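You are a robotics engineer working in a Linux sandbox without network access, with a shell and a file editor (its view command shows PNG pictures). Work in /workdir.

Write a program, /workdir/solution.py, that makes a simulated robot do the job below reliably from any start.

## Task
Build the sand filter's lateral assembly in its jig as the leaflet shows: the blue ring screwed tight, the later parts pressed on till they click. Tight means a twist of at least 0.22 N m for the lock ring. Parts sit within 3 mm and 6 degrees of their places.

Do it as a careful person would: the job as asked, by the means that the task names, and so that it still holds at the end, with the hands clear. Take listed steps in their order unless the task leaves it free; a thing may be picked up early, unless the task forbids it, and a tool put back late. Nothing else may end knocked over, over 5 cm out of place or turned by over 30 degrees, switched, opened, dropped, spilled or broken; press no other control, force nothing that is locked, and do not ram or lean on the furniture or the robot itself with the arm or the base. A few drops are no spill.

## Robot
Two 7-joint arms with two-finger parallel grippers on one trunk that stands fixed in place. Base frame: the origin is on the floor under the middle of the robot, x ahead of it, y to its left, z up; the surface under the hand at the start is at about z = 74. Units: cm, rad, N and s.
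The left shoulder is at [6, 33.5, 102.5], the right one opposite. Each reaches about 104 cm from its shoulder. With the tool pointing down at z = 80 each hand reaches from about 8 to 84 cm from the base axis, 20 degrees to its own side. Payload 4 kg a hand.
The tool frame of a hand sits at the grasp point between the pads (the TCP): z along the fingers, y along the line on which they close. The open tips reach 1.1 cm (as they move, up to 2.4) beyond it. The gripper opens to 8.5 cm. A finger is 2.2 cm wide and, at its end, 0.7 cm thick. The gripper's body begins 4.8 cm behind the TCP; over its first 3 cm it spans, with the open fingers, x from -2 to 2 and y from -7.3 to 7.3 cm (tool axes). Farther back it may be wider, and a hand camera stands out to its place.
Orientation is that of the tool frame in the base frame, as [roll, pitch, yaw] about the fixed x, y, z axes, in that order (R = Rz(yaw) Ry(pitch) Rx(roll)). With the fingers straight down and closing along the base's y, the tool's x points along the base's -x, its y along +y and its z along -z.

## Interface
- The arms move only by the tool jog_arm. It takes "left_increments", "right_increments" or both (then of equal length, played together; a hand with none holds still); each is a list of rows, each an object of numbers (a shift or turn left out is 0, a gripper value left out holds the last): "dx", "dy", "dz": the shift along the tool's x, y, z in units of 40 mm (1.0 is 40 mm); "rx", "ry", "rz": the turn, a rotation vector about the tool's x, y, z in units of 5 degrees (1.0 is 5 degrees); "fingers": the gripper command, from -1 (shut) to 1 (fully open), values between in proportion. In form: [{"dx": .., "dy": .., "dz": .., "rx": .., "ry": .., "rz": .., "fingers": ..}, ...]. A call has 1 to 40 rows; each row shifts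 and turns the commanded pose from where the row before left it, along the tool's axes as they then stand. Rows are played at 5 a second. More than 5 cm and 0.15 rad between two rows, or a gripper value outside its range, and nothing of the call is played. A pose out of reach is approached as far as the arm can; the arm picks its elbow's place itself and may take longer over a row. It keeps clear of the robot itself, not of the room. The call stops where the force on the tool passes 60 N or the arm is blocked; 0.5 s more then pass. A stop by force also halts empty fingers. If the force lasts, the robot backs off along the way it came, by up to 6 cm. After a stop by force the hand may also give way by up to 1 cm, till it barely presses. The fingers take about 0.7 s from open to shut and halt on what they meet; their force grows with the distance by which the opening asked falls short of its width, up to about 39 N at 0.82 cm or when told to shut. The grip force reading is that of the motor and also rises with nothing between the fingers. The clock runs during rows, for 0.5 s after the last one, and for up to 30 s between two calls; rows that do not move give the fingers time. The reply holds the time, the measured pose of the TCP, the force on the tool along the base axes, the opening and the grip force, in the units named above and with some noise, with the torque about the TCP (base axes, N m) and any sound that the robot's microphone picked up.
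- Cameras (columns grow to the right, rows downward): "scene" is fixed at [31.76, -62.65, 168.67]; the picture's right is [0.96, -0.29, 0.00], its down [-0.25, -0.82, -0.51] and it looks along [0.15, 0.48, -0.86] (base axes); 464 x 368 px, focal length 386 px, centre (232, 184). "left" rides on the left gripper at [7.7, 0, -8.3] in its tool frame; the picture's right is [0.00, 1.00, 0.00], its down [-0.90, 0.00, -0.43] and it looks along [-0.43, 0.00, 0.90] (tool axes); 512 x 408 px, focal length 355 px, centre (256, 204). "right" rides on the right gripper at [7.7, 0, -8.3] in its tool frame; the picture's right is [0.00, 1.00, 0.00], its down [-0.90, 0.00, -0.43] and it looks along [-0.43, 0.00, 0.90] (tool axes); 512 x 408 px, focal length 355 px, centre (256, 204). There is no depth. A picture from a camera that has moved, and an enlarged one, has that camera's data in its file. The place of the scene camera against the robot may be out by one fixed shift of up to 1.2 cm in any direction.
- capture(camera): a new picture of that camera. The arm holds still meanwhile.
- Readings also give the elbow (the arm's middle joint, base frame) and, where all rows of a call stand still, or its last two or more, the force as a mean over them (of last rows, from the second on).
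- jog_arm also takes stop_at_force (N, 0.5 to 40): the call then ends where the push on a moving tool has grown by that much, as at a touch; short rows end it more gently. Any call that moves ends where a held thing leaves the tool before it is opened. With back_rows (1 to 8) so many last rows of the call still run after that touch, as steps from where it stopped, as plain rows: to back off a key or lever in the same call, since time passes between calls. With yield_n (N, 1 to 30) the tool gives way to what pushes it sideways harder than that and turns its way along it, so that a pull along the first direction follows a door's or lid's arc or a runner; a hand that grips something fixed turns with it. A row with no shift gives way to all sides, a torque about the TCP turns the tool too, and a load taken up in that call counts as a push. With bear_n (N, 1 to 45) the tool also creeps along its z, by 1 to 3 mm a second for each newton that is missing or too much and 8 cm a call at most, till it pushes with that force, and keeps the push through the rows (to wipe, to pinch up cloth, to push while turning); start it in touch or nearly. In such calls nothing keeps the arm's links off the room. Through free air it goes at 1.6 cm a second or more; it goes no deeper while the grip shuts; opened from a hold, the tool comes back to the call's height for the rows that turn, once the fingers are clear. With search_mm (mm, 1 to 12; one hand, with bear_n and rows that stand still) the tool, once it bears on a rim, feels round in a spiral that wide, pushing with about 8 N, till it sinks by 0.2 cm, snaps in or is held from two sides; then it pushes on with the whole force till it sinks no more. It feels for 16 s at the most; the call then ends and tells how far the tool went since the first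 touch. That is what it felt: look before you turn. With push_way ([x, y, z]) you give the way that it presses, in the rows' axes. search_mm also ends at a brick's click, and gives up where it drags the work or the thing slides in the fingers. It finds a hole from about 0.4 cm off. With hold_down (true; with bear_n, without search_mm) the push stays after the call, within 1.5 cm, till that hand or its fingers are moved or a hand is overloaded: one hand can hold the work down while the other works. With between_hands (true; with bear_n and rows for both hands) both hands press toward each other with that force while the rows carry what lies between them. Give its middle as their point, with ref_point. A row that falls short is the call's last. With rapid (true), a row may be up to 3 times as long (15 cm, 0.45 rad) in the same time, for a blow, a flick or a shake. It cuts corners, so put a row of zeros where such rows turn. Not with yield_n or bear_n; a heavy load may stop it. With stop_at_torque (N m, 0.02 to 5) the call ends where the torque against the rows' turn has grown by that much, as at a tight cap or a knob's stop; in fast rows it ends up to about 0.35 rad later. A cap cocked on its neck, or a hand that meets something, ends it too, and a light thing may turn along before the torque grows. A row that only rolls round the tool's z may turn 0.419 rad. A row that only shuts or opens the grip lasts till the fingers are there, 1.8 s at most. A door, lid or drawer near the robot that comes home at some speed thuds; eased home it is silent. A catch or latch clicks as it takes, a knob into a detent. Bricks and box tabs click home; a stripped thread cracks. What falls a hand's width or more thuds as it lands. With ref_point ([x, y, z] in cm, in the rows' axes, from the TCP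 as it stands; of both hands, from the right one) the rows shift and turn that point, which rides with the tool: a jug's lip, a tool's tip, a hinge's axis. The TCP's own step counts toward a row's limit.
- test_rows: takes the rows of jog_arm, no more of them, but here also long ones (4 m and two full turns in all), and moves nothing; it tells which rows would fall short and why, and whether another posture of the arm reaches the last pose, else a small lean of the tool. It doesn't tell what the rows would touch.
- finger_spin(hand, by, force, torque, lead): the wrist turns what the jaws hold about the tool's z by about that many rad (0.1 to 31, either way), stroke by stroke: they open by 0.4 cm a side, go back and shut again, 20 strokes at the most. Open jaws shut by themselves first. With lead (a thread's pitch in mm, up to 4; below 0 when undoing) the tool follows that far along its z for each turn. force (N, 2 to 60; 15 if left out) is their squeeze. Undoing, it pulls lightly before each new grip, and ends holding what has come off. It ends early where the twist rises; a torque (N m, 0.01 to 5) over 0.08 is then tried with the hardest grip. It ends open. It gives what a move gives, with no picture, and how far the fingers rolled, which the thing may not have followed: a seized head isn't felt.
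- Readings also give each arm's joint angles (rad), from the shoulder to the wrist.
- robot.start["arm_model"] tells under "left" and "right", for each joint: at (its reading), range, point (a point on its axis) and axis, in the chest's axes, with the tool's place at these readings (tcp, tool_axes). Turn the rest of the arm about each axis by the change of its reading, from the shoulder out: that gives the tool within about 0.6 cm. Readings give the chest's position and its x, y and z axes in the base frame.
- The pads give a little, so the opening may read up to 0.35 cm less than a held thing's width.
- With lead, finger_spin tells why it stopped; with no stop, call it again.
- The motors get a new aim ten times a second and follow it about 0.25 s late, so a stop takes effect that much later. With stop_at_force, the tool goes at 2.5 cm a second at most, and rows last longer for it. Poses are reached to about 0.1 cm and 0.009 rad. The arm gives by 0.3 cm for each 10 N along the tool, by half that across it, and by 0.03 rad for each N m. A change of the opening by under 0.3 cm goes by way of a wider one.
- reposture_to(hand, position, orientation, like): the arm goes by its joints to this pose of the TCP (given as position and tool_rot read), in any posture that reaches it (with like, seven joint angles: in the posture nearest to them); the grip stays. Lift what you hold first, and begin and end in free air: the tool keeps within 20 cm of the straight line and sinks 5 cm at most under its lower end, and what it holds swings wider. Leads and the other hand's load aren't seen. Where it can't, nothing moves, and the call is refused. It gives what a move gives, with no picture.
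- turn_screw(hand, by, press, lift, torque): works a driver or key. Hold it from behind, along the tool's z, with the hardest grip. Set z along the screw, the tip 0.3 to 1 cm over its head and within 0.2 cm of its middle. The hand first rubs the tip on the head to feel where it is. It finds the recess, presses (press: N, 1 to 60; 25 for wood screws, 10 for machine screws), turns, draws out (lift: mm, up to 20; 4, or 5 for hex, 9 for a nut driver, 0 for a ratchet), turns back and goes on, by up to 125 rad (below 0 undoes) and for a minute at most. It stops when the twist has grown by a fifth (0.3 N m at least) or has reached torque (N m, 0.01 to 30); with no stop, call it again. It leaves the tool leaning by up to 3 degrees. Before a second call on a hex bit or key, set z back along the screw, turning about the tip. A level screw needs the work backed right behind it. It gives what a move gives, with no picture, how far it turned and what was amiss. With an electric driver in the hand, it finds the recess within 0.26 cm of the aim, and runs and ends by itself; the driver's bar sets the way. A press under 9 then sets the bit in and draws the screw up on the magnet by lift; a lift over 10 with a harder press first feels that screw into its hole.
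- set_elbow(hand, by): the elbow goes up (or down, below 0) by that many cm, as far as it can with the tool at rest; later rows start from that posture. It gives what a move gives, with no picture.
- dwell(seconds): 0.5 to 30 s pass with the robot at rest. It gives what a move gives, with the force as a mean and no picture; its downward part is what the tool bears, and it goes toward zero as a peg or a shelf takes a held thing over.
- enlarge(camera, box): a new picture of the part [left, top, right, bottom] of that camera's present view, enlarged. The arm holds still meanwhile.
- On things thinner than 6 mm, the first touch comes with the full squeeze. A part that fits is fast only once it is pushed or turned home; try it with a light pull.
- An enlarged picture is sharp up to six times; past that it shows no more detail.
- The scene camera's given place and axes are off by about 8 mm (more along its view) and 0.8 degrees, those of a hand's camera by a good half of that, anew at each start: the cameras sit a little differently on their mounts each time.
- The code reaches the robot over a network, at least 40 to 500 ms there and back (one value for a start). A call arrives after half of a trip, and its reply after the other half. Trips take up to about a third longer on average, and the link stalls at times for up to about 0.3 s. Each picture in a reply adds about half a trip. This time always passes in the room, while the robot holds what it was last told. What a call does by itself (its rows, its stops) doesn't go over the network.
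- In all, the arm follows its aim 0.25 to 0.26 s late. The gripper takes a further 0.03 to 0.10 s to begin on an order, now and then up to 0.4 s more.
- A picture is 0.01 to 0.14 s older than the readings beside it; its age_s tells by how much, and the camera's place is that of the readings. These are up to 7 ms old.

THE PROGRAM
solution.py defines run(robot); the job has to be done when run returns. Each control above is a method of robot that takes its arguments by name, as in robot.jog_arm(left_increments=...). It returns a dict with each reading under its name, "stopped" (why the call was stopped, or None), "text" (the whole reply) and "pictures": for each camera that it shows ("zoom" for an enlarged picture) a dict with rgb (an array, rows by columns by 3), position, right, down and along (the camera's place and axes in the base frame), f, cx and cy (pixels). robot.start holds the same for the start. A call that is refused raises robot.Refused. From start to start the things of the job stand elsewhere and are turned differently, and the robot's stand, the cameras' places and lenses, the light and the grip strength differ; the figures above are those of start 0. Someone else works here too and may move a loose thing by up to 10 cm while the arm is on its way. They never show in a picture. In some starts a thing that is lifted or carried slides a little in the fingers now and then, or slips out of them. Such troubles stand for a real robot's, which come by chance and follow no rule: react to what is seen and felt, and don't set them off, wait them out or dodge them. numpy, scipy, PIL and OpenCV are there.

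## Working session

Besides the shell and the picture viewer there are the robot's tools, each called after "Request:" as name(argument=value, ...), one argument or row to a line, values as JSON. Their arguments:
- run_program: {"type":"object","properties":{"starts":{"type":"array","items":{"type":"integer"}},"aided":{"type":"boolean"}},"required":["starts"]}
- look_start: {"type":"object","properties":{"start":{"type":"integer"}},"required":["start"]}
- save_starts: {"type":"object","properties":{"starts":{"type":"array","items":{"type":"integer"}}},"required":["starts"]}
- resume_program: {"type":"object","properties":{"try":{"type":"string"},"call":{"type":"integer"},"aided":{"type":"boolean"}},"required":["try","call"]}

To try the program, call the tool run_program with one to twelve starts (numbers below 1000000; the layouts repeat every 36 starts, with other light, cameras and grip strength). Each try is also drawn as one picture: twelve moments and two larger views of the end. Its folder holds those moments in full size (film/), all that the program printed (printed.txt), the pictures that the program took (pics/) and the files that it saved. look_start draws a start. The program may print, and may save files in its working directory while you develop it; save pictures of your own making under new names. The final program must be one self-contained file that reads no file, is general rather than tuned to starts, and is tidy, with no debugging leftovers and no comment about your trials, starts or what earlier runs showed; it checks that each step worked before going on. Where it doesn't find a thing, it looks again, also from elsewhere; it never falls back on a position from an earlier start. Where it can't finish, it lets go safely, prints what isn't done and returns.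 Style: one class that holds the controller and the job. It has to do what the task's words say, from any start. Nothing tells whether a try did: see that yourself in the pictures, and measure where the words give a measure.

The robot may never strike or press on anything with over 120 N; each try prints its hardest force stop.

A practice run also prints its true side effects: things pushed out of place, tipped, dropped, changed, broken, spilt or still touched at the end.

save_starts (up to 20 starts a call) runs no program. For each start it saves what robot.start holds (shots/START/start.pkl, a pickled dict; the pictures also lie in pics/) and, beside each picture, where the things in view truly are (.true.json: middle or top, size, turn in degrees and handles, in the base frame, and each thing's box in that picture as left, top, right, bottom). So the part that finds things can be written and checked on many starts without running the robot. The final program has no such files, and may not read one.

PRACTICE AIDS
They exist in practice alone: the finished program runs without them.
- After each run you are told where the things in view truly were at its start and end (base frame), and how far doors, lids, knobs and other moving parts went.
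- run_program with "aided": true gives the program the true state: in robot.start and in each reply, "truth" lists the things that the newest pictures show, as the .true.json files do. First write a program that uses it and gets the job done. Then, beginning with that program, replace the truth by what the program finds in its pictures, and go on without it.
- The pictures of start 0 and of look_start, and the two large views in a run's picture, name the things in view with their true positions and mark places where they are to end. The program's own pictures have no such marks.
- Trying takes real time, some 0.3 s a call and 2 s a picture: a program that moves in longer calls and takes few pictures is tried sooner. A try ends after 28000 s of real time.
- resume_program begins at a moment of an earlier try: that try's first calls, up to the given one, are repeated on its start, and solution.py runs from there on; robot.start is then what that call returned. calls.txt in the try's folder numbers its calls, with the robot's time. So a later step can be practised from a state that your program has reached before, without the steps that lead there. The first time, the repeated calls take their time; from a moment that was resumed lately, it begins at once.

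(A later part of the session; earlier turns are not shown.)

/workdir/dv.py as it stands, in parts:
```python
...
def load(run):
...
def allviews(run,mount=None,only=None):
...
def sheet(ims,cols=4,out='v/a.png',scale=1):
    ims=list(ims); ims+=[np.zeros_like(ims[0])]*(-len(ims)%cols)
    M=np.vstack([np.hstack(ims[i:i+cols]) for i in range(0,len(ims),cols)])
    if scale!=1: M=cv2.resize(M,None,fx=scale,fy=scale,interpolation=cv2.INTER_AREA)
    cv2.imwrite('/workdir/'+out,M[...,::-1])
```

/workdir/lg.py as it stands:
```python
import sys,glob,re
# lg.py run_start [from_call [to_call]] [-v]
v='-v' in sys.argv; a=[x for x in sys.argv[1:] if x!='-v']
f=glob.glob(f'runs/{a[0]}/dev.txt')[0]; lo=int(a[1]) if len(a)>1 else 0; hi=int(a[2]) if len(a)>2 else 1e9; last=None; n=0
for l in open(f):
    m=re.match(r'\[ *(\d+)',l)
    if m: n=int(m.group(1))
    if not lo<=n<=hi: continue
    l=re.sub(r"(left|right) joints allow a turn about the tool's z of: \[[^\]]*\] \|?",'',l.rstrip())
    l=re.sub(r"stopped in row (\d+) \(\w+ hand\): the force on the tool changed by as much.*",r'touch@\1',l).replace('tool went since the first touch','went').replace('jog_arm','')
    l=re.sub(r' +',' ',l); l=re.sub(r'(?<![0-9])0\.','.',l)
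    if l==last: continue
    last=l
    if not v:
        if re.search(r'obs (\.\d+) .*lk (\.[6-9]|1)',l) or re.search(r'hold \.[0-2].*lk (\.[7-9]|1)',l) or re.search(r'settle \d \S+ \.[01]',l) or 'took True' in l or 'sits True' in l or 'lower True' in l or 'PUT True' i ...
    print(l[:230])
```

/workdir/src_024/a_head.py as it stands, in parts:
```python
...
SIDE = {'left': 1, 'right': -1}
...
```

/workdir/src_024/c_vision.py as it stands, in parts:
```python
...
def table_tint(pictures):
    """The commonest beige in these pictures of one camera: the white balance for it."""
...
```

Request:
run_program(
  starts=[39,41,43,45,46,47,48,50,51,52,53,72],
  aided=true,
)

```text
start 39: the program ran to its end; ended at 1040 s after 401 calls; force stops 0; side effects: none; picture: runs/024_start39/film.png
truly, at the start (base frame, cm): slotted lateral middle [34.1, 34.6, 76.1], turned 94.0 degrees; slotted lateral middle [41.5, 31.1, 76.2], turned 91.0 degrees; slotted lateral middle [40.8, 55.9, 75.2], turned 179.0 degrees; slotted lateral middle [48.4, 35.7, 76.1], turned 94.0 degrees; slotted lateral middle [36.8, -3.2, 75.2], turned 147.0 degrees; slotted lateral middle [42.7, -34.2, 75.2], turned -86.0 degrees; slotted lateral middle [30.8, -14.6, 75.2], turned -84.0 degrees; slotted lateral middle [57.7, -15.6, 75.2], turned -71.0 degrees; hub cover middle [64.1, 38.1, 74.9], turned -108.0 degrees; lock ring middle [64.4, 53.1, 74.8], turned -147.0 degrees; standpipe middle [58.4, -34.3, 83.5], turned 101.0 degrees; air bleed tube middle [63.7, -8.7, 82.0], turned -92.0 degrees; bleed screen middle [34.9, -26.2, 75.3], turned -110.0 degrees; diffuser cup middle [50.2, -30.6, 76.5], turned 162.0 degrees; sand shield middle [52.2, 52.3, 75.4], turned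 -67.0 degrees; lateral board middle [41.2, 35.1, 74.6], turned -86.0 degrees
truly, at the end (base frame, cm): slotted lateral middle [58.5, 13.2, 77.1], turned 23.0 degrees; slotted lateral middle [53.2, 18.4, 77.1], turned 67.0 degrees; slotted lateral middle [40.5, 13.2, 77.1], turned 157.0 degrees; slotted lateral middle [45.8, 18.5, 77.1], turned 112.0 degrees; slotted lateral middle [40.6, 5.8, 77.1], turned -157.0 degrees; slotted lateral middle [58.5, 5.9, 77.1], turned -21.0 degrees; slotted lateral middle [45.7, 0.6, 77.1], turned -114.0 degrees; slotted lateral middle [53.1, 0.6, 77.1], turned -69.0 degrees; hub cover middle [49.5, 9.6, 79.7], turned -89.0 degrees; lock ring middle [49.5, 9.5, 81.4], turned 150.0 degrees; standpipe middle [49.5, 9.5, 87.7], turned 149.0 degrees; air bleed tube middle [45.8, 9.4, 83.4], turned -86.0 degrees; bleed screen middle [45.8, 9.4, 90.2], turned -80.0 degrees; diffuser cup middle [49.5, 9.5, 97.7], turned -173.0 degrees; sand shield middle [49.5, 9.5, 101.0], turned -115.0 degrees; sample tube middle [45.5, 65.0, 77.8], turned -90.0 degrees
The assembly is complete.
clock 1040.3 calls 401

start 41: the program ran to its end; ended at 1083 s after 432 calls; force stops 0; side effects: none; picture: runs/024_start41/film.png
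truly, at the start (base frame, cm): slotted lateral middle [32.4, 13.8, 75.2], turned -77.0 degrees; slotted lateral middle [39.9, 22.6, 76.1], turned -89.0 degrees; slotted lateral middle [44.7, 24.3, 76.1], turned 89.0 degrees; slotted lateral middle [49.5, 24.3, 76.1], turned 89.0 degrees; slotted lateral middle [55.1, -24.0, 75.2], turned 72.0 degrees; slotted lateral middle [39.6, -27.9, 76.1], turned -79.0 degrees; slotted lateral middle [44.3, -27.0, 76.1], turned -79.0 degrees; slotted lateral middle [41.6, -41.5, 75.2], turned -157.0 degrees; hub cover middle [62.5, 23.5, 74.9], turned -50.0 degrees; lock ring middle [54.5, 48.1, 74.8], turned -44.0 degrees; standpipe middle [33.9, -10.7, 83.5], turned 67.0 degrees; air bleed tube middle [63.2, -20.1, 82.0], turned -79.0 degrees; bleed screen middle [63.7, -12.8, 75.3], turned 3.0 degrees; diffuser cup middle [82.0, -32.3, 76.5], turned -54.0 degrees; sand shield middle [44.5, 38.9, 75.4], turned 14.0 degrees; lateral board middle [42.3, 24.4, 74.6], turned -91.0 degrees
truly, at the end (base frame, cm): slotted lateral middle [53.2, 8.4, 77.1], turned 67.0 degrees; slotted lateral middle [40.6, 3.2, 77.1], turned 156.0 degrees; slotted lateral middle [58.4, 3.3, 77.1], turned 24.0 degrees; slotted lateral middle [40.6, -4.2, 77.1], turned -158.0 degrees; slotted lateral middle [45.7, 8.5, 77.1], turned 113.0 degrees; slotted lateral middle [58.5, -4.1, 77.1], turned -22.0 degrees; slotted lateral middle [53.4, -9.4, 77.1], turned -66.0 degrees; slotted lateral middle [45.9, -9.4, 77.1], turned -112.0 degrees; hub cover middle [49.5, -0.4, 79.7], turned -88.0 degrees; lock ring middle [49.5, -0.5, 81.4], turned -114.0 degrees; standpipe middle [49.5, -0.5, 87.7], turned 66.0 degrees; air bleed tube middle [45.8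, -0.6, 83.4], turned -50.0 degrees; bleed screen middle [45.8, -0.6, 90.2], turned 24.0 degrees; diffuser cup middle [49.5, -0.5, 97.7], turned -15.0 degrees; sand shield middle [49.5, -0.5, 101.0], turned -32.0 degrees; sample tube middle [45.5, 55.0, 77.8], turned -90.0 degrees
The assembly is complete.
clock 1083.2 calls 432

start 43: the program ran to its end; ended at 1042 s after 413 calls; force stops 0; side effects: none; picture: runs/024_start43/film.png
truly, at the start (base frame, cm): slotted lateral middle [36.3, 20.0, 76.1], turned 90.0 degrees; slotted lateral middle [41.1, 20.0, 76.1], turned 90.0 degrees; slotted lateral middle [31.8, 6.7, 75.2], turned -83.0 degrees; slotted lateral middle [46.2, 38.8, 75.2], turned 64.0 degrees; slotted lateral middle [36.5, -31.1, 76.1], turned -30.0 degrees; slotted lateral middle [34.5, -18.8, 75.2], turned 112.0 degrees; slotted lateral middle [45.6, -44.9, 75.2], turned -8.0 degrees; slotted lateral middle [70.6, -26.9, 75.2], turned 87.0 degrees; hub cover middle [66.1, 22.2, 74.9], turned -57.0 degrees; lock ring middle [66.7, 38.2, 74.8], turned 173.0 degrees; standpipe middle [60.9, -22.8, 83.5], turned 107.0 degrees; air bleed tube middle [62.4, -28.2, 82.0], turned -97.0 degrees; bleed screen middle [32.5, -43.4, 75.3], turned 135.0 degrees; diffuser cup middle [60.6, -46.5, 76.5], turned 15.0 degrees; sand shield middle [37.0, 33.7, 75.4], turned -92.0 degrees; lateral board middle [43.5, 20.0, 74.6], turned -90.0 degrees
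truly, at the end (base frame, cm): slotted lateral middle [45.8, 3.5, 77.1], turned 111.0 degrees; slotted lateral middle [53.2, 3.5, 77.1], turned 68.0 degrees; slotted lateral middle [45.9, -14.4, 77.1], turned -112.0 degrees; slotted lateral middle [58.5, -1.7, 77.1], turned 22.0 degrees; slotted lateral middle [53.3, -14.4, 77.1], turned -66.0 degrees; slotted lateral middle [40.5, -1.7, 77.1], turned 156.0 degrees; slotted lateral middle [58.5, -9.1, 77.1], turned -23.0 degrees; slotted lateral middle [40.6, -9.3, 77.1], turned -156.0 degrees; hub cover middle [49.5, -5.5, 79.7], turned -89.0 degrees; lock ring middle [49.5, -5.5, 81.4], turned 120.0 degrees; standpipe middle [49.5, -5.5, 87.7], turned 132.0 degrees; air bleed tube middle [45.8, -5.6, 83.4], turned -71.0 degrees; bleed screen middle [45.8, -5.6, 90.2], turned -171.0 degrees; diffuser cup middle [49.5, -5.5, 97.7], turned 59.0 degrees; sand shield middle [49.5, -5.5, 101.0], turned 169.0 degrees; twin comparator block middle [45.5, 60.5, 78.0], turned -86.0 degrees
The assembly is complete.
clock 1041.7 calls 413

start 45: the program ran to its end; ended at 1171 s after 410 calls; force stops 0; side effects: none; picture: runs/024_start45/film.png
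truly, at the start (base frame, cm): slotted lateral middle [35.8, 17.5, 75.2], turned 70.0 degrees; slotted lateral middle [40.1, 33.3, 76.1], turned 84.0 degrees; slotted lateral middle [44.8, 32.8, 76.1], turned 84.0 degrees; slotted lateral middle [56.7, 34.5, 75.7], turned 32.0 degrees; slotted lateral middle [36.3, -24.6, 76.1], turned 93.0 degrees; slotted lateral middle [64.7, -34.8, 75.2], turned 92.0 degrees; slotted lateral middle [38.3, -13.2, 75.2], turned -5.0 degrees; slotted lateral middle [61.3, -21.1, 75.2], turned -93.0 degrees; hub cover middle [62.3, 23.1, 74.9], turned -118.0 degrees; lock ring middle [71.4, 44.0, 74.8], turned -135.0 degrees; standpipe middle [68.4, 2.2, 83.5], turned -139.0 degrees; air bleed tube middle [72.5, -15.4, 82.0], turned -124.0 degrees; bleed screen middle [68.8, -32.7, 75.3], turned 8.0 degrees; diffuser cup middle [37.5, -35.0, 76.5], turned 95.0 degrees; sand shield middle [40.3, 48.5, 75.4], turned -114.0 degrees; lateral board middle [43.3, -22.0, 74.6], turned -89.0 degrees
truly, at the end (base frame, cm): slotted lateral middle [45.8, 13.5, 77.1], turned 112.0 degrees; slotted lateral middle [58.4, 0.8, 77.1], turned -23.0 degrees; slotted lateral middle [53.3, 13.5, 77.1], turned 66.0 degrees; slotted lateral middle [58.4, 8.4, 77.2], turned 23.0 degrees; slotted lateral middle [40.5, 0.9, 77.1], turned -159.0 degrees; slotted lateral middle [40.6, 8.2, 77.1], turned 157.0 degrees; slotted lateral middle [45.9, -4.5, 77.1], turned -112.0 degrees; slotted lateral middle [53.3, -4.3, 77.1], turned -67.0 degrees; hub cover middle [49.5, 4.5, 79.7], turned -88.0 degrees; lock ring middle [49.5, 4.5, 81.4], turned 174.0 degrees; standpipe middle [49.5, 4.5, 87.7], turned -126.0 degrees; air bleed tube middle [45.8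, 4.5, 83.4], turned -92.0 degrees; bleed screen middle [45.8, 4.5, 90.2], turned 56.0 degrees; diffuser cup middle [49.5, 4.5, 97.7], turned 173.0 degrees; sand shield middle [49.5, 4.5, 101.0], turned -163.0 degrees; sample tube middle [45.5, 60.0, 77.8], turned -90.0 degrees
The assembly is complete.
clock 1170.3 calls 410

start 46: the program ran to its end; ended at 1540 s after 646 calls; force stops 0; side effects: none; picture: runs/024_start46/film.png
truly, at the start (base frame, cm): slotted lateral middle [39.3, 19.4, 75.6], turned -125.0 degrees; slotted lateral middle [57.1, 53.1, 75.2], turned 156.0 degrees; slotted lateral middle [50.9, 30.0, 76.1], turned 90.0 degrees; slotted lateral middle [56.1, 43.4, 75.2], turned 171.0 degrees; slotted lateral middle [38.2, -4.8, 75.2], turned -80.0 degrees; slotted lateral middle [39.8, -35.5, 75.2], turned 69.0 degrees; slotted lateral middle [67.1, -14.6, 75.2], turned -3.0 degrees; slotted lateral middle [53.2, -41.8, 75.2], turned 140.0 degrees; hub cover middle [67.1, 24.0, 74.9], turned -85.0 degrees; lock ring middle [69.3, 42.8, 74.8], turned 170.0 degrees; standpipe middle [84.8, -37.9, 75.6], turned 44.0 degrees; air bleed tube middle [71.0, -22.1, 82.0], turned -92.0 degrees; bleed screen middle [51.0, -12.5, 75.3], turned -78.0 degrees; diffuser cup middle [62.7, -32.9, 76.5], turned 97.0 degrees; sand shield middle [41.3, 48.7, 75.4], turned 54.0 degrees; sample tube middle [50.5, 60.0, 77.8], turned -90.0 degrees
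truly, at the end (base frame, cm): slotted lateral middle [45.6, 0.7, 77.1], turned -156.0 degrees; slotted lateral middle [58.2, 13.4, 77.1], turned 67.0 degrees; slotted lateral middle [63.5, 8.2, 77.1], turned 22.0 degrees; slotted lateral middle [50.8, 13.4, 77.1], turned 112.0 degrees; slotted lateral middle [58.3, -4.4, 77.1], turned -67.0 degrees; slotted lateral middle [45.6, 8.2, 77.1], turned 156.0 degrees; slotted lateral middle [63.4, 0.9, 77.1], turned -22.0 degrees; slotted lateral middle [50.8, -4.5, 77.1], turned -114.0 degrees; hub cover middle [54.5, 4.4, 79.7], turned -89.0 degrees; lock ring middle [54.5, 4.5, 81.4], turned 116.0 degrees; standpipe middle [84.7, -37.8, 75.6], turned 44.0 degrees; air bleed tube middle [50.8, 4.4, 83.4], turned -105.0 degrees; bleed screen middle [53.5, -12.5, 74.8], turned -125.0 degrees; diffuser cup middle [62.7, -32.9, 76.5], turned 97.0 degrees; sand shield middle [41.3, 48.7, 75.4], turned 54.0 degrees; teal stopper middle [42.5, 61.0, 75.1], turned -90.0 degrees
Not done: bleed screen, standpipe, diffuser cup, sand shield
clock 1539.7 calls 646

start 47: the program ran to its end; ended at 1024 s after 423 calls; force stops 0; side effects: none; picture: runs/024_start47/film.png
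truly, at the start (base frame, cm): slotted lateral middle [45.1, 26.3, 75.9], turned 102.0 degrees; slotted lateral middle [41.7, 10.3, 75.2], turned -79.0 degrees; slotted lateral middle [55.1, 18.0, 76.1], turned 88.0 degrees; slotted lateral middle [59.9, 17.9, 76.1], turned 88.0 degrees; slotted lateral middle [45.0, -21.9, 75.2], turned 167.0 degrees; slotted lateral middle [51.1, -31.0, 76.1], turned -90.0 degrees; slotted lateral middle [55.9, -31.0, 76.1], turned -90.0 degrees; slotted lateral middle [49.6, -44.1, 75.2], turned -90.0 degrees; hub cover middle [75.1, 16.1, 74.9], turned 86.0 degrees; lock ring middle [63.4, 31.4, 74.8], turned -69.0 degrees; standpipe middle [78.8, -25.6, 83.5], turned -49.0 degrees; air bleed tube middle [74.0, -23.0, 82.0], turned -110.0 degrees; diffuser cup middle [81.2, -43.1, 76.5], turned -115.0 degrees; sand shield middle [52.3, 43.6, 75.4], turned -99.0 degrees; lateral board middle [52.7, 18.1, 74.6], turned -92.0 degrees; sample tube middle [55.5, 50.0, 77.8], turned -90.0 degrees
truly, at the end (base frame, cm): slotted lateral middle [63.2, 3.5, 77.1], turned 67.0 degrees; slotted lateral middle [50.6, -9.2, 77.1], turned -158.0 degrees; slotted lateral middle [55.6, 3.5, 77.1], turned 114.0 degrees; slotted lateral middle [68.4, -1.7, 77.1], turned 23.0 degrees; slotted lateral middle [50.6, -1.7, 77.1], turned 156.0 degrees; slotted lateral middle [55.8, -14.4, 77.1], turned -113.0 degrees; slotted lateral middle [68.4, -9.2, 77.1], turned -23.0 degrees; slotted lateral middle [63.2, -14.4, 77.1], turned -68.0 degrees; hub cover middle [59.6, -5.5, 79.7], turned -88.0 degrees; lock ring middle [59.5, -5.5, 81.4], turned -113.0 degrees; standpipe middle [59.5, -5.5, 87.7], turned -23.0 degrees; air bleed tube middle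 [55.8, -5.5, 83.4], turned -105.0 degrees; bleed screen middle [55.8, -5.5, 90.2], turned -135.0 degrees; diffuser cup middle [59.5, -5.5, 97.7], turned -83.0 degrees; sand shield middle [59.5, -5.5, 101.0], turned -159.0 degrees; red stopper middle [47.5, 57.5, 75.1], turned -90.0 degrees
The assembly is complete.
clock 1023.5 calls 423

start 48: the program ran to its end; ended at 1005 s after 396 calls; force stops 0; side effects: none; picture: runs/024_start48/film.png
truly, at the start (base frame, cm): slotted lateral middle [40.6, 16.7, 75.2], turned 24.0 degrees; slotted lateral middle [70.7, 25.6, 75.2], turned -164.0 degrees; slotted lateral middle [50.9, 30.0, 76.1], turned 90.0 degrees; slotted lateral middle [70.5, 16.2, 75.2], turned -15.0 degrees; slotted lateral middle [39.1, -31.6, 75.8], turned -117.0 degrees; slotted lateral middle [75.4, -0.9, 75.2], turned 105.0 degrees; slotted lateral middle [68.3, -35.5, 75.2], turned -117.0 degrees; slotted lateral middle [65.2, -10.0, 75.2], turned 31.0 degrees; hub cover middle [68.7, 49.6, 74.9], turned 140.0 degrees; lock ring middle [50.5, 48.0, 74.8], turned 8.0 degrees; standpipe middle [77.0, -23.9, 83.5], turned -166.0 degrees; air bleed tube middle [67.5, -18.5, 82.0], turned -90.0 degrees; bleed screen middle [79.2, -29.9, 75.3], turned -58.0 degrees; diffuser cup middle [53.2, -38.8, 76.5], turned -93.0 degrees; sand shield middle [72.6, 35.0, 75.4], turned -40.0 degrees; lateral board middle [51.2, -24.9, 74.6], turned -104.0 degrees
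truly, at the end (base frame, cm): slotted lateral middle [58.1, 13.4, 77.1], turned 68.0 degrees; slotted lateral middle [45.6, 8.3, 77.1], turned 156.0 degrees; slotted lateral middle [50.8, 13.4, 77.1], turned 111.0 degrees; slotted lateral middle [63.5, 0.8, 77.1], turned -22.0 degrees; slotted lateral middle [51.0, -4.5, 77.1], turned -111.0 degrees; slotted lateral middle [63.5, 8.2, 77.1], turned 22.0 degrees; slotted lateral middle [58.2, -4.4, 77.1], turned -67.0 degrees; slotted lateral middle [45.5, 0.8, 77.1], turned -158.0 degrees; hub cover middle [54.6, 4.4, 79.7], turned -90.0 degrees; lock ring middle [54.5, 4.5, 81.4], turned -53.0 degrees; standpipe middle [54.5, 4.5, 87.7], turned -139.0 degrees; air bleed tube middle [50.8, 4.4, 83.4], turned -63.0 degrees; bleed screen middle [50.8, 4.4, 90.2], turned -23.0 degrees; diffuser cup middle [54.5, 4.5, 97.7], turned -52.0 degrees; sand shield middle [54.5, 4.5, 101.0], turned -68.0 degrees; teal stopper middle [42.5, 61.0, 75.1], turned -90.0 degrees
The assembly is complete.
clock 1004.5 calls 396

start 50: the program ran to its end; ended at 925 s after 386 calls; force stops 0; side effects: none; picture: runs/024_start50/film.png
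truly, at the start (base frame, cm): slotted lateral middle [39.5, 7.8, 75.2], turned -153.0 degrees; slotted lateral middle [46.1, 20.0, 76.1], turned 90.0 degrees; slotted lateral middle [50.9, 20.0, 76.1], turned 90.0 degrees; slotted lateral middle [43.2, 33.6, 75.2], turned 76.0 degrees; slotted lateral middle [41.8, -17.8, 75.2], turned 143.0 degrees; slotted lateral middle [38.1, -50.0, 75.2], turned 160.0 degrees; slotted lateral middle [60.8, -22.0, 75.2], turned 8.0 degrees; slotted lateral middle [55.7, -31.0, 76.1], turned -90.0 degrees; hub cover middle [68.2, 22.9, 74.9], turned -41.0 degrees; lock ring middle [69.4, 42.8, 74.8], turned 128.0 degrees; standpipe middle [54.6, -46.8, 75.7], turned 0.0 degrees; air bleed tube middle [79.3, -22.7, 82.0], turned -72.0 degrees; bleed screen middle [74.9, -37.0, 75.3], turned -133.0 degrees; diffuser cup middle [62.7, -43.3, 76.5], turned 68.0 degrees; sand shield middle [59.3, 40.0, 75.4], turned 20.0 degrees; lateral board middle [48.5, 20.0, 74.6], turned -90.0 degrees
truly, at the end (base frame, cm): slotted lateral middle [45.5, -1.8, 77.1], turned 158.0 degrees; slotted lateral middle [63.5, -1.7, 77.1], turned 23.0 degrees; slotted lateral middle [50.8, 3.5, 77.1], turned 112.0 degrees; slotted lateral middle [58.3, 3.5, 77.1], turned 66.0 degrees; slotted lateral middle [45.6, -9.3, 77.1], turned -156.0 degrees; slotted lateral middle [50.9, -14.4, 77.1], turned -112.0 degrees; slotted lateral middle [63.4, -9.3, 77.1], turned -24.0 degrees; slotted lateral middle [58.3, -14.4, 77.1], turned -67.0 degrees; hub cover middle [54.6, -5.4, 79.7], turned -89.0 degrees; lock ring middle [54.5, -5.5, 81.4], turned 71.0 degrees; standpipe middle [54.5, -5.5, 87.7], turned -75.0 degrees; air bleed tube middle [50.8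, -5.6, 83.4], turned -46.0 degrees; bleed screen middle [50.8, -5.6, 90.2], turned -115.0 degrees; diffuser cup middle [54.5, -5.5, 97.7], turned 110.0 degrees; sand shield middle [54.5, -5.5, 101.0], turned -20.0 degrees; red stopper middle [42.5, 57.5, 75.1], turned -90.0 degrees
The assembly is complete.
clock 925.2 calls 386

start 51: the program ran to its end; ended at 1101 s after 428 calls; force stops 0; side effects: none; picture: runs/024_start51/film.png
truly, at the start (base frame, cm): slotted lateral middle [37.9, 37.7, 76.0], turned 76.0 degrees; slotted lateral middle [40.6, 17.2, 75.2], turned 39.0 degrees; slotted lateral middle [49.8, 30.9, 76.1], turned -3.0 degrees; slotted lateral middle [61.5, 53.0, 75.2], turned -151.0 degrees; slotted lateral middle [37.2, -23.5, 75.2], turned -93.0 degrees; slotted lateral middle [49.2, -20.6, 76.1], turned -109.0 degrees; slotted lateral middle [37.9, -3.3, 75.2], turned 94.0 degrees; slotted lateral middle [58.2, -23.8, 76.1], turned -109.0 degrees; hub cover middle [70.8, 23.4, 74.9], turned 73.0 degrees; lock ring middle [81.1, 41.9, 74.8], turned 138.0 degrees; standpipe middle [75.7, -12.5, 75.8], turned 34.0 degrees; air bleed tube middle [71.4, -16.4, 82.0], turned -114.0 degrees; bleed screen middle [79.4, -28.6, 75.3], turned -150.0 degrees; diffuser cup middle [52.0, -36.3, 76.5], turned -27.0 degrees; sand shield middle [49.4, 43.9, 75.4], turned -179.0 degrees; lateral board middle [47.2, 30.6, 74.6], turned -89.0 degrees
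truly, at the end (base frame, cm): slotted lateral middle [63.5, 8.3, 77.1], turned 22.0 degrees; slotted lateral middle [50.7, 13.4, 77.1], turned 114.0 degrees; slotted lateral middle [63.5, 0.8, 77.1], turned -22.0 degrees; slotted lateral middle [58.1, 13.5, 77.1], turned 68.0 degrees; slotted lateral middle [45.5, 0.8, 77.1], turned -158.0 degrees; slotted lateral middle [50.7, -4.4, 77.1], turned -114.0 degrees; slotted lateral middle [45.6, 8.1, 77.1], turned 159.0 degrees; slotted lateral middle [58.2, -4.4, 77.1], turned -68.0 degrees; hub cover middle [54.6, 4.6, 79.7], turned -89.0 degrees; lock ring middle [54.5, 4.5, 81.4], turned 79.0 degrees; standpipe middle [54.5, 4.5, 87.7], turned -130.0 degrees; air bleed tube middle [50.8, 4.4, 83.4], turned -86.0 degrees; bleed screen middle [50.8, 4.4, 90.2], turned -113.0 degrees; diffuser cup middle [54.5, 4.5, 97.7], turned 15.0 degrees; sand shield middle [54.5, 4.5, 101.0], turned 132.0 degrees; teal stopper middle [42.5, 61.0, 75.1], turned -90.0 degrees
The assembly is complete.
clock 1101.0 calls 428

start 52: the program ran to its end; ended at 1036 s after 400 calls; force stops 0; side effects: none; picture: runs/024_start52/film.png
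truly, at the start (base frame, cm): slotted lateral middle [50.9, 26.7, 76.1], turned 92.0 degrees; slotted lateral middle [48.0, 8.3, 75.2], turned -110.0 degrees; slotted lateral middle [60.3, 16.4, 75.2], turned -172.0 degrees; slotted lateral middle [85.7, 38.5, 75.2], turned 9.0 degrees; slotted lateral middle [51.7, -13.8, 75.2], turned 132.0 degrees; slotted lateral middle [46.4, -27.0, 75.2], turned 85.0 degrees; slotted lateral middle [59.5, -39.7, 75.2], turned 160.0 degrees; slotted lateral middle [65.7, -26.0, 76.1], turned -90.0 degrees; hub cover middle [78.2, 25.0, 74.9], turned -53.0 degrees; lock ring middle [50.3, 43.7, 74.8], turned 35.0 degrees; standpipe middle [85.8, -33.5, 83.5], turned -127.0 degrees; air bleed tube middle [81.0, -15.7, 82.0], turned -96.0 degrees; bleed screen middle [70.5, -40.3, 75.3], turned -75.0 degrees; diffuser cup middle [78.1, -33.7, 76.5], turned -11.0 degrees; sand shield middle [61.1, 44.2, 75.4], turned 176.0 degrees; lateral board middle [58.5, -26.0, 74.6], turned -90.0 degrees
truly, at the end (base frame, cm): slotted lateral middle [68.2, 8.5, 77.1], turned 68.0 degrees; slotted lateral middle [55.6, -4.1, 77.1], turned -159.0 degrees; slotted lateral middle [60.9, 8.6, 77.1], turned 110.0 degrees; slotted lateral middle [73.5, 3.2, 77.2], turned 21.0 degrees; slotted lateral middle [55.6, 3.1, 77.1], turned 159.0 degrees; slotted lateral middle [73.4, -4.2, 77.1], turned -23.0 degrees; slotted lateral middle [60.9, -9.4, 77.1], turned -113.0 degrees; slotted lateral middle [68.3, -9.3, 77.1], turned -67.0 degrees; hub cover middle [64.6, -0.5, 79.7], turned -90.0 degrees; lock ring middle [64.5, -0.5, 81.4], turned -16.0 degrees; standpipe middle [64.5, -0.5, 87.7], turned -95.0 degrees; air bleed tube middle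 [60.8, -0.5, 83.4], turned -82.0 degrees; bleed screen middle [60.8, -0.5, 90.2], turned -37.0 degrees; diffuser cup middle [64.5, -0.5, 97.7], turned 15.0 degrees; sand shield middle [64.5, -0.5, 101.0], turned 134.0 degrees; teal stopper middle [52.5, 56.0, 75.1], turned -90.0 degrees
The assembly is complete.
clock 1035.9 calls 400

start 53: the program ran to its end; ended at 1074 s after 433 calls; force stops 0; side effects: none; picture: runs/024_start53/film.png
truly, at the start (base frame, cm): slotted lateral middle [36.9, 35.5, 76.1], turned 92.0 degrees; slotted lateral middle [41.6, 35.7, 76.1], turned 92.0 degrees; slotted lateral middle [31.1, 22.6, 75.2], turned 96.0 degrees; slotted lateral middle [51.2, 36.1, 76.1], turned 92.0 degrees; slotted lateral middle [30.3, -18.6, 75.2], turned 88.0 degrees; slotted lateral middle [41.5, -16.8, 76.1], turned -91.0 degrees; slotted lateral middle [65.0, -3.0, 75.2], turned 37.0 degrees; slotted lateral middle [56.5, -18.5, 75.2], turned 103.0 degrees; hub cover middle [64.6, 28.0, 74.9], turned 16.0 degrees; lock ring middle [69.4, 41.6, 74.8], turned 171.0 degrees; standpipe middle [69.2, 9.5, 83.5], turned 8.0 degrees; air bleed tube middle [62.5, -13.5, 82.0], turned -90.0 degrees; bleed screen middle [69.8, -16.7, 75.3], turned -81.0 degrees; diffuser cup middle [44.8, -28.4, 76.5], turned -177.0 degrees; sand shield middle [45.0, 50.0, 75.4], turned -92.0 degrees; pink washcloth middle [50.9, -57.3, 75.8]
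truly, at the end (base frame, cm): slotted lateral middle [45.8, 0.6, 77.1], turned -114.0 degrees; slotted lateral middle [40.6, 13.3, 77.1], turned 156.0 degrees; slotted lateral middle [45.9, 18.5, 77.1], turned 111.0 degrees; slotted lateral middle [53.3, 18.5, 77.1], turned 67.0 degrees; slotted lateral middle [40.6, 5.7, 77.1], turned -158.0 degrees; slotted lateral middle [53.1, 0.5, 77.1], turned -68.0 degrees; slotted lateral middle [58.5, 13.3, 77.1], turned 23.0 degrees; slotted lateral middle [58.6, 5.9, 77.1], turned -22.0 degrees; hub cover middle [49.4, 9.5, 79.7], turned -89.0 degrees; lock ring middle [49.5, 9.5, 81.4], turned 122.0 degrees; standpipe middle [49.5, 9.5, 87.7], turned 22.0 degrees; air bleed tube middle [45.8, 9.5, 83.4], turned -67.0 degrees; bleed screen middle [45.8, 9.5, 90.2], turned -46.0 degrees; diffuser cup middle [49.5, 9.5, 97.7], turned -143.0 degrees; sand shield middle [49.5, 9.5, 101.0], turned -144.0 degrees; sample tube middle [45.5, 65.0, 77.8], turned -90.0 degrees
The assembly is complete.
clock 1073.8 calls 433

start 72: the program ran to its end; ended at 10559 s after 4773 calls; force stops 0; side effects: none; picture: runs/024_start72/film.png
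truly, at the start (base frame, cm): slotted lateral middle [36.8, 36.1, 75.2], turned 98.0 degrees; slotted lateral middle [30.4, -5.5, 75.2], turned -83.0 degrees; slotted lateral middle [34.9, 11.4, 75.2], turned 176.0 degrees; slotted lateral middle [49.7, 34.8, 75.2], turned -164.0 degrees; slotted lateral middle [36.3, -31.0, 76.1], turned -90.0 degrees; slotted lateral middle [36.3, -20.7, 75.2], turned 171.0 degrees; slotted lateral middle [69.0, -16.0, 75.2], turned -115.0 degrees; slotted lateral middle [38.8, -44.3, 75.2], turned -109.0 degrees; hub cover middle [64.3, 20.6, 74.9], turned -49.0 degrees; lock ring middle [68.2, -3.4, 74.8], turned -27.0 degrees; standpipe middle [50.5, -25.9, 84.4], turned 6.0 degrees; air bleed tube middle [63.8, -28.4, 82.0], turned -58.0 degrees; bleed screen middle [46.4, -42.2, 75.3], turned 30.0 degrees; diffuser cup middle [56.3, -44.2, 76.5], turned 174.0 degrees; sand shield middle [69.3, 40.1, 75.4], turned -133.0 degrees; lateral board middle [43.5, -31.0, 74.6], turned -90.0 degrees
truly, at the end (base frame, cm): slotted lateral middle [53.3, 3.4, 77.1], turned 67.0 degrees; slotted lateral middle [45.7, -14.4, 77.1], turned -114.0 degrees; slotted lateral middle [40.7, -9.3, 77.1], turned -157.0 degrees; slotted lateral middle [40.5, -1.8, 77.1], turned 157.0 degrees; slotted lateral middle [36.3, -31.0, 76.1], turned -90.0 degrees; slotted lateral middle [36.3, -20.7, 75.2], turned 171.0 degrees; slotted lateral middle [69.0, -16.0, 75.2], turned -115.0 degrees; slotted lateral middle [38.8, -44.3, 75.2], turned -109.0 degrees; hub cover middle [64.3, 20.6, 74.9], turned -49.0 degrees; lock ring middle [68.2, -3.4, 74.8], turned -27.0 degrees; standpipe middle [50.5, -25.9, 84.4], turned 6.0 degrees; air bleed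 tube middle [63.8, -28.4, 82.0], turned -58.0 degrees; bleed screen middle [46.4, -42.2, 75.3], turned 30.0 degrees; diffuser cup middle [56.3, -44.2, 76.5], turned 174.0 degrees; sand shield middle [69.3, 40.1, 75.4], turned -133.0 degrees; twin comparator block middle [45.5, 60.5, 78.0], turned -86.0 degrees
osture_to it found no way there; nothing moved
REFUSED reposture_to it found no way there; nothing moved
REFUSED reposture_to it found no way there; nothing moved
REFUSED reposture_to it found no way there; nothing moved
REFUSED reposture_to it found no way there; nothing moved
REFUSED reposture_to it found no way there; nothing moved
REFUSED reposture_to it found no way there; nothing moved
REFUSED reposture_to it found no way there; nothing moved
REFUSED reposture_to it found no way there; nothing moved
REFUSED reposture_to it found no way there; nothing moved
REFUSED reposture_to it found no way there; nothing moved
REFUSED reposture_to it found no way there; nothing moved
REFUSED reposture_to it found no way there; nothing moved
REFUSED reposture_to it found no way there; nothing moved
REFUSED reposture_to it found no way there; nothing moved
REFUSED reposture_to it found no way there; nothing moved
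REFUSED reposture_to it found no way there; nothing moved
REFUSED reposture_to it found no way there; nothing moved
REFUSED reposture_to it found no way there; nothing moved
REFUSED reposture_to it found no way there; nothing moved
REFUSED reposture_to it found no way there; nothing moved
REFUSED reposture_to it found no way there; nothing moved
REFUSED reposture_to it found no way there; nothing moved
REFUSED reposture_to it found no way there; nothing moved
REFUSED reposture_to it found no way there; nothing moved
REFUSED reposture_to it found no way there; nothing moved
REFUSED reposture_to it found no way there; nothing moved
REFUSED reposture_to it found no way there; nothing moved
REFUSED reposture_to it found no way there; nothing moved
REFUSED reposture_to it found no way there; nothing moved
REFUSED reposture_to it found no way there; nothing moved
REFUSED reposture_to it found no way there; nothing moved
REFUSED reposture_to it found no way there; nothing moved
REFUSED reposture_to it found no way there; nothing moved
REFUSED reposture_to it found no way there; nothing moved
REFUSED reposture_to it found no way there; nothing moved
REFUSED reposture_to it found no way there; nothing moved
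REFUSED reposture_to it found no way there; nothing moved
REFUSED reposture_to it found no way there; nothing moved
REFUSED reposture_to it found no way there; nothing moved
REFUSED reposture_to it found no way there; nothing moved
Not done: lateral, hub cover, lock ring, air bleed tube, bleed screen, standpipe, diffuser cup, sand shield
clock 10558.9 calls 4015
```

```bash
cd /workdir; python3 lg.py 024_start72 0 260 | cut -c1-200 | head -50
```

```text
[ 0 0] UNTANGLE [-.19, .422, -.609, 1.534, .25, 1.264, 2.688]
[ 2 3] UNTANGLE [-.559, .607, -1.222, 1.583, .581, 1.363, 2.414]
[ 4 8] SURVEY
[ 41 112] cal right True (49.52,-5.50,78.49) -179.97 (.12,-.14,-.10)
[ 60 175] cal left True (49.51,-5.45,78.52) -179.96 (-.12,.52,.35)
[ 66 195] inspect diffuser cup False was .42 (97.20,21.12,76.68) (.91,.03,.42) lk .03 .02 .02 err(40.90,65.32,.18)
[ 72 224] inspect standpipe False was .34 (45.67,58.73,75.19) (.07,-1.00,-.03) lk .09 .08 err(-4.83,84.63,-9.21)
[ 79 242] inspect bleed screen True was .77 (46.39,-42.21,75.43) (-.00,.00,1.00) lk .86 err(-.01,-.01,.13)
[ 85 263] inspect air bleed tube False was .54 (40.82,-31.21,74.50) (-.09,-.99,-.09) lk .03 .03 .03 err(-22.98,-2.81,-7.50)
[ 91 274] inspect air bleed tube False was .52 (40.82,-31.21,74.54) (-.09,-.99,-.08) lk .04 .04 .03 err(-22.98,-2.81,-7.46)
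[ 97 285] inspect air bleed tube True was .45 (63.85,-28.44,81.97) (-.00,-.01,1.00) lk .62 .59 .54 err(.05,-.04,-.03)
[104 307] inspect hub cover True was .81 (64.30,20.60,74.91) (-.01,.00,1.00) lk .90 .79 .79 err(-.00,.00,.01)
[111 340] inspect lateral False was .51 (69.01,-16.05,75.22) (-.43,-.90,-.01) lk .02 .01 err(.01,-.05,.02)
[117 352] inspect lateral False was .28 (8.38,-47.44,73.51) (-1.00,.00,-.01) lk -.14 -.15 err(-30.42,-3.14,-1.69)
[117 352] UNTANGLE [-.293, -.532, 1.215, 1.81, .195, 1.553, .061]
[126 375] inspect lateral False was .27 (77.03,20.51,74.87) (.03,-1.00,.02) lk .33 .33 err(27.33,-14.29,-.33)
[132 386] inspect lateral False was .26 (96.41,30.37,75.88) (-.95,-.21,-.25) lk .00 .00 err(46.71,-4.43,.68)
[140 410] inspect lateral False was .21 (5.85,-34.01,74.67) (-.02,-.99,-.12) lk .01 .01 err(-30.45,-3.01,-1.43)
[147 436] inspect diffuser cup False was .23 (95.24,24.21,78.62) (-.00,.01,1.00) lk .01 .01 .01 err(38.94,68.41,2.12)
[154 474] inspect standpipe False was .36 (96.90,-26.32,78.10) (-.02,-.99,.12) lk .00 .00 err(46.40,-.42,-6.30)
[161 494] inspect standpipe False was .33 (94.98,29.51,79.23) (.94,.35,-.03) lk -.00 -.00 err(44.48,55.41,-5.17)
[167 518] inspect lateral False was .43 (45.37,60.08,80.27) (.07,-1.00,-.01) lk .38 .33 err(8.57,23.98,5.07)
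[173 528] inspect lateral False was .33 (49.96,33.94,77.81) (-.97,-.25,-.07) lk .18 .13 err(.26,-.86,2.61)
[180 546] inspect lateral False was .22 (13.89,-46.70,77.99) (1.00,.00,-.00) lk -.02 -.02 err(-24.91,-2.40,2.79)
[187 567] inspect diffuser cup False was .27 (93.56,20.45,82.51) (.21,-.98,-.06) lk .02 .02 .02 err(37.26,64.65,6.01)
[194 605] inspect standpipe False was .41 (95.31,-26.09,83.19) (.02,-1.00,.02) lk .00 .00 err(44.81,-.19,-1.21)
[200 618] inspect standpipe False was .22 (26.68,-18.02,81.85) (.01,-1.00,-.08) lk .01 .01 err(-23.82,7.88,-2.55)
[207 647] inspect lateral False was .47 (45.29,60.47,81.39) (.07,-1.00,-.01) lk .30 .29 err(8.49,24.37,6.19)
[213 657] inspect lateral False was .36 (39.77,36.83,78.04) (.13,-.99,-.01) lk -.15 -.16 err(2.97,.73,2.84)
[219 667] inspect lateral False was .35 (38.68,38.29,86.32) (-.13,.99,.08) lk .17 .17 err(1.88,2.19,11.12)
[225 678] inspect lateral False was .34 (36.53,11.29,79.15) (-.97,.07,-.24) lk .12 .12 err(1.63,-.11,3.95)
[225 678] UNTANGLE [-.665, -.241, -1.559, 1.52, .133, 1.415, -.302]
[229 691] UNTANGLE [.559, .087, 1.424, 1.621, -.433, 1.58, .794]
[235 703] inspect lateral True was .25 (36.79,36.13,75.28) (-.14,.99,-.01) lk .98 .75 err(-.01,.03,.08)
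[241 714] inspect lateral False was .22 (95.71,29.07,81.41) (.97,.24,-.09) lk -.01 -.01 err(46.01,-5.73,6.21)
[248 734] inspect lateral False was .21 (12.92,-46.48,77.78) (1.00,.00,-.00) lk -.02 -.03 err(-25.88,-2.18,2.58)
[248 734] UNTANGLE [-.347, -.079, 1.299, 1.581, -.173, 1.752, .585]
[254 750] UNTANGLE [-.585, -.162, -1.159, 1.529, -.232, 1.382, .269]
[258 758] inspect lateral False was .21 (33.05,-2.82,83.03) (-.03,1.00,-.07) lk -.01 -.01 err(2.65,2.68,7.83)
[258 758] stock shie(69,40,75.4) scre(46,-42,75.4) tube(64,-28,82.0) ring(68,-3,74.9) cove(64,21,74.9) late(50,35,75.2) late(37,36,75.3) late(35,11,75.3) late(30,-6,75.3)
[258 758] TAKE lateral left (49.76,34.78,75.17) cost 1.6 tilt 0/0 -> (8.99,-3.72,-1.35)
```

```bash
cd /workdir && n=$(grep -m1 'TAKE bleed screen' runs/024_start46/dev.txt | cut -c2-4); python3 lg.py 024_start46 $n | cut -c1-150 | head -70
```

```text
[513 1140] TAKE bleed screen right (53.51,-12.50,74.82) cost 24.7 tilt 43/45 -> (3.70,.00,11.70)
[524 1166] inspect bleed screen True was .65 (53.54,-12.49,74.81) (.82,-.57,.01) lk .89 .85 err(.04,.01,.01)
[524 1166] took False w 8.51
[524 1166] TAKE bleed screen right (53.54,-12.49,74.81) cost 25.7 tilt 44/45 -> (3.70,.00,11.70)
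[534 1197] inspect bleed screen True was .65 (53.54,-12.50,74.86) (.82,-.57,.01) lk .93 .76 err(.04,.00,.06)
[534 1197] took False w 8.54
[534 1197] TAKE bleed screen right (53.54,-12.50,74.86) cost 27.3 tilt 16/75 -> (3.70,.00,11.70)
[545 1226] inspect bleed screen True was .65 (53.55,-12.49,74.84) (.82,-.56,.02) lk .93 .81 err(.05,.01,.04)
[545 1226] took False w 8.53
[545 1226] TAKE bleed screen right (53.55,-12.49,74.84) cost 27.8 tilt 16/75 -> (3.70,.00,11.70)
[556 1257] inspect bleed screen True was .65 (53.53,-12.49,74.75) (.82,-.57,.01) lk .85 .75 err(.03,.01,-.05)
[556 1257] took False w 8.48
[556 1257] TAKE bleed screen right (53.53,-12.49,74.75) cost 31.5 tilt 30/60 -> (3.70,.00,11.70)
[567 1288] inspect bleed screen True was .65 (53.53,-12.50,74.81) (.82,-.57,.01) lk .95 .75 err(.03,-.00,.01)
[567 1288] took False w 8.48
[567 1288] TAKE bleed screen right (53.53,-12.50,74.81) cost 30.5 tilt 30/60 -> (3.70,.00,11.70)
[577 1322] inspect bleed screen True was .65 (53.54,-12.49,74.89) (.82,-.57,.01) lk .95 .75 err(.04,.01,.09)
[577 1322] took False w 8.53
[577 1322] TAKE bleed screen right (53.54,-12.49,74.89) cost 32.7 tilt 8/90 -> (3.70,.00,11.70)
[586 1355] UNTANGLE [1.475, .079, 1.176, 1.719, -.131, 1.0, .15]
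[590 1362] inspect bleed screen True was .65 (53.53,-12.48,74.86) (.82,-.57,-.01) lk .96 .76 err(.03,.02,.06)
[590 1362] took False w 8.52
[590 1362] TAKE bleed screen right (53.53,-12.48,74.86) cost 33.2 tilt 8/90 -> (3.70,.00,11.70)
[601 1395] inspect bleed screen True was .65 (53.54,-12.51,74.81) (.82,-.57,.01) lk .94 .82 err(.04,-.01,.01)
[601 1395] took False w 8.5
[601 1395] TAKE bleed screen right (53.54,-12.51,74.81) cost 34.2 tilt 45/45 -> (3.70,.00,11.70)
[612 1433] inspect bleed screen True was .65 (53.55,-12.50,74.90) (.82,-.57,-.02) lk .84 .78 err(.05,.00,.10)
[612 1433] took False w 8.53
[612 1433] TAKE bleed screen right (53.55,-12.50,74.90) cost 34.7 tilt 47/45 -> (3.70,.00,11.70)
[623 1466] inspect bleed screen True was .65 (53.52,-12.49,74.82) (.82,-.57,.01) lk .95 .77 err(.02,.01,.02)
[623 1466] took False w 8.54
[623 1466] TAKE bleed screen right (53.52,-12.49,74.82) cost 36.1 tilt 37/60 -> (3.70,.00,11.70)
[634 1497] inspect bleed screen True was .65 (53.53,-12.51,74.83) (.82,-.57,.02) lk .96 .78 err(.03,-.01,.03)
[634 1497] took False w 8.52
[634 1497] TAKE bleed screen right (53.53,-12.51,74.83) cost 38.6 tilt 16/75 -> (3.70,.00,11.70)
[645 1533] inspect bleed screen True was .65 (53.54,-12.50,74.88) (.82,-.57,.01) lk .94 .81 err(.04,-.00,.08)
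[645 1533] took False w 8.52
```

```bash
cd /workdir && cat > t41.py <<'EOF'
from dv import *
run='024_start72'
d,L=load(run); st=L[0][3]
for h in SIDE: print(h,table_tint([st['pictures'][h]['rgb']]))
caps=[n for n,name,kw,r in L[1:] if name=='capture'][:8]
v=allviews(run,None,caps+[107,109,111])
for h in SIDE: print(h,'survey',table_tint([x.rgb for x in v[:8] if x.hand==h]))
sheet([st['pictures'][h]['rgb'] for h in SIDE]+[x.rgb for x in v[:2]+v[4:]],4,scale=.62)
EOF
python3 t41.py
```

```text
left [ 0.102 -0.167]
right [ 0.189 -0.129]
left survey [ 0.104 -0.169]
right survey [ 0.024 -0.172]
```

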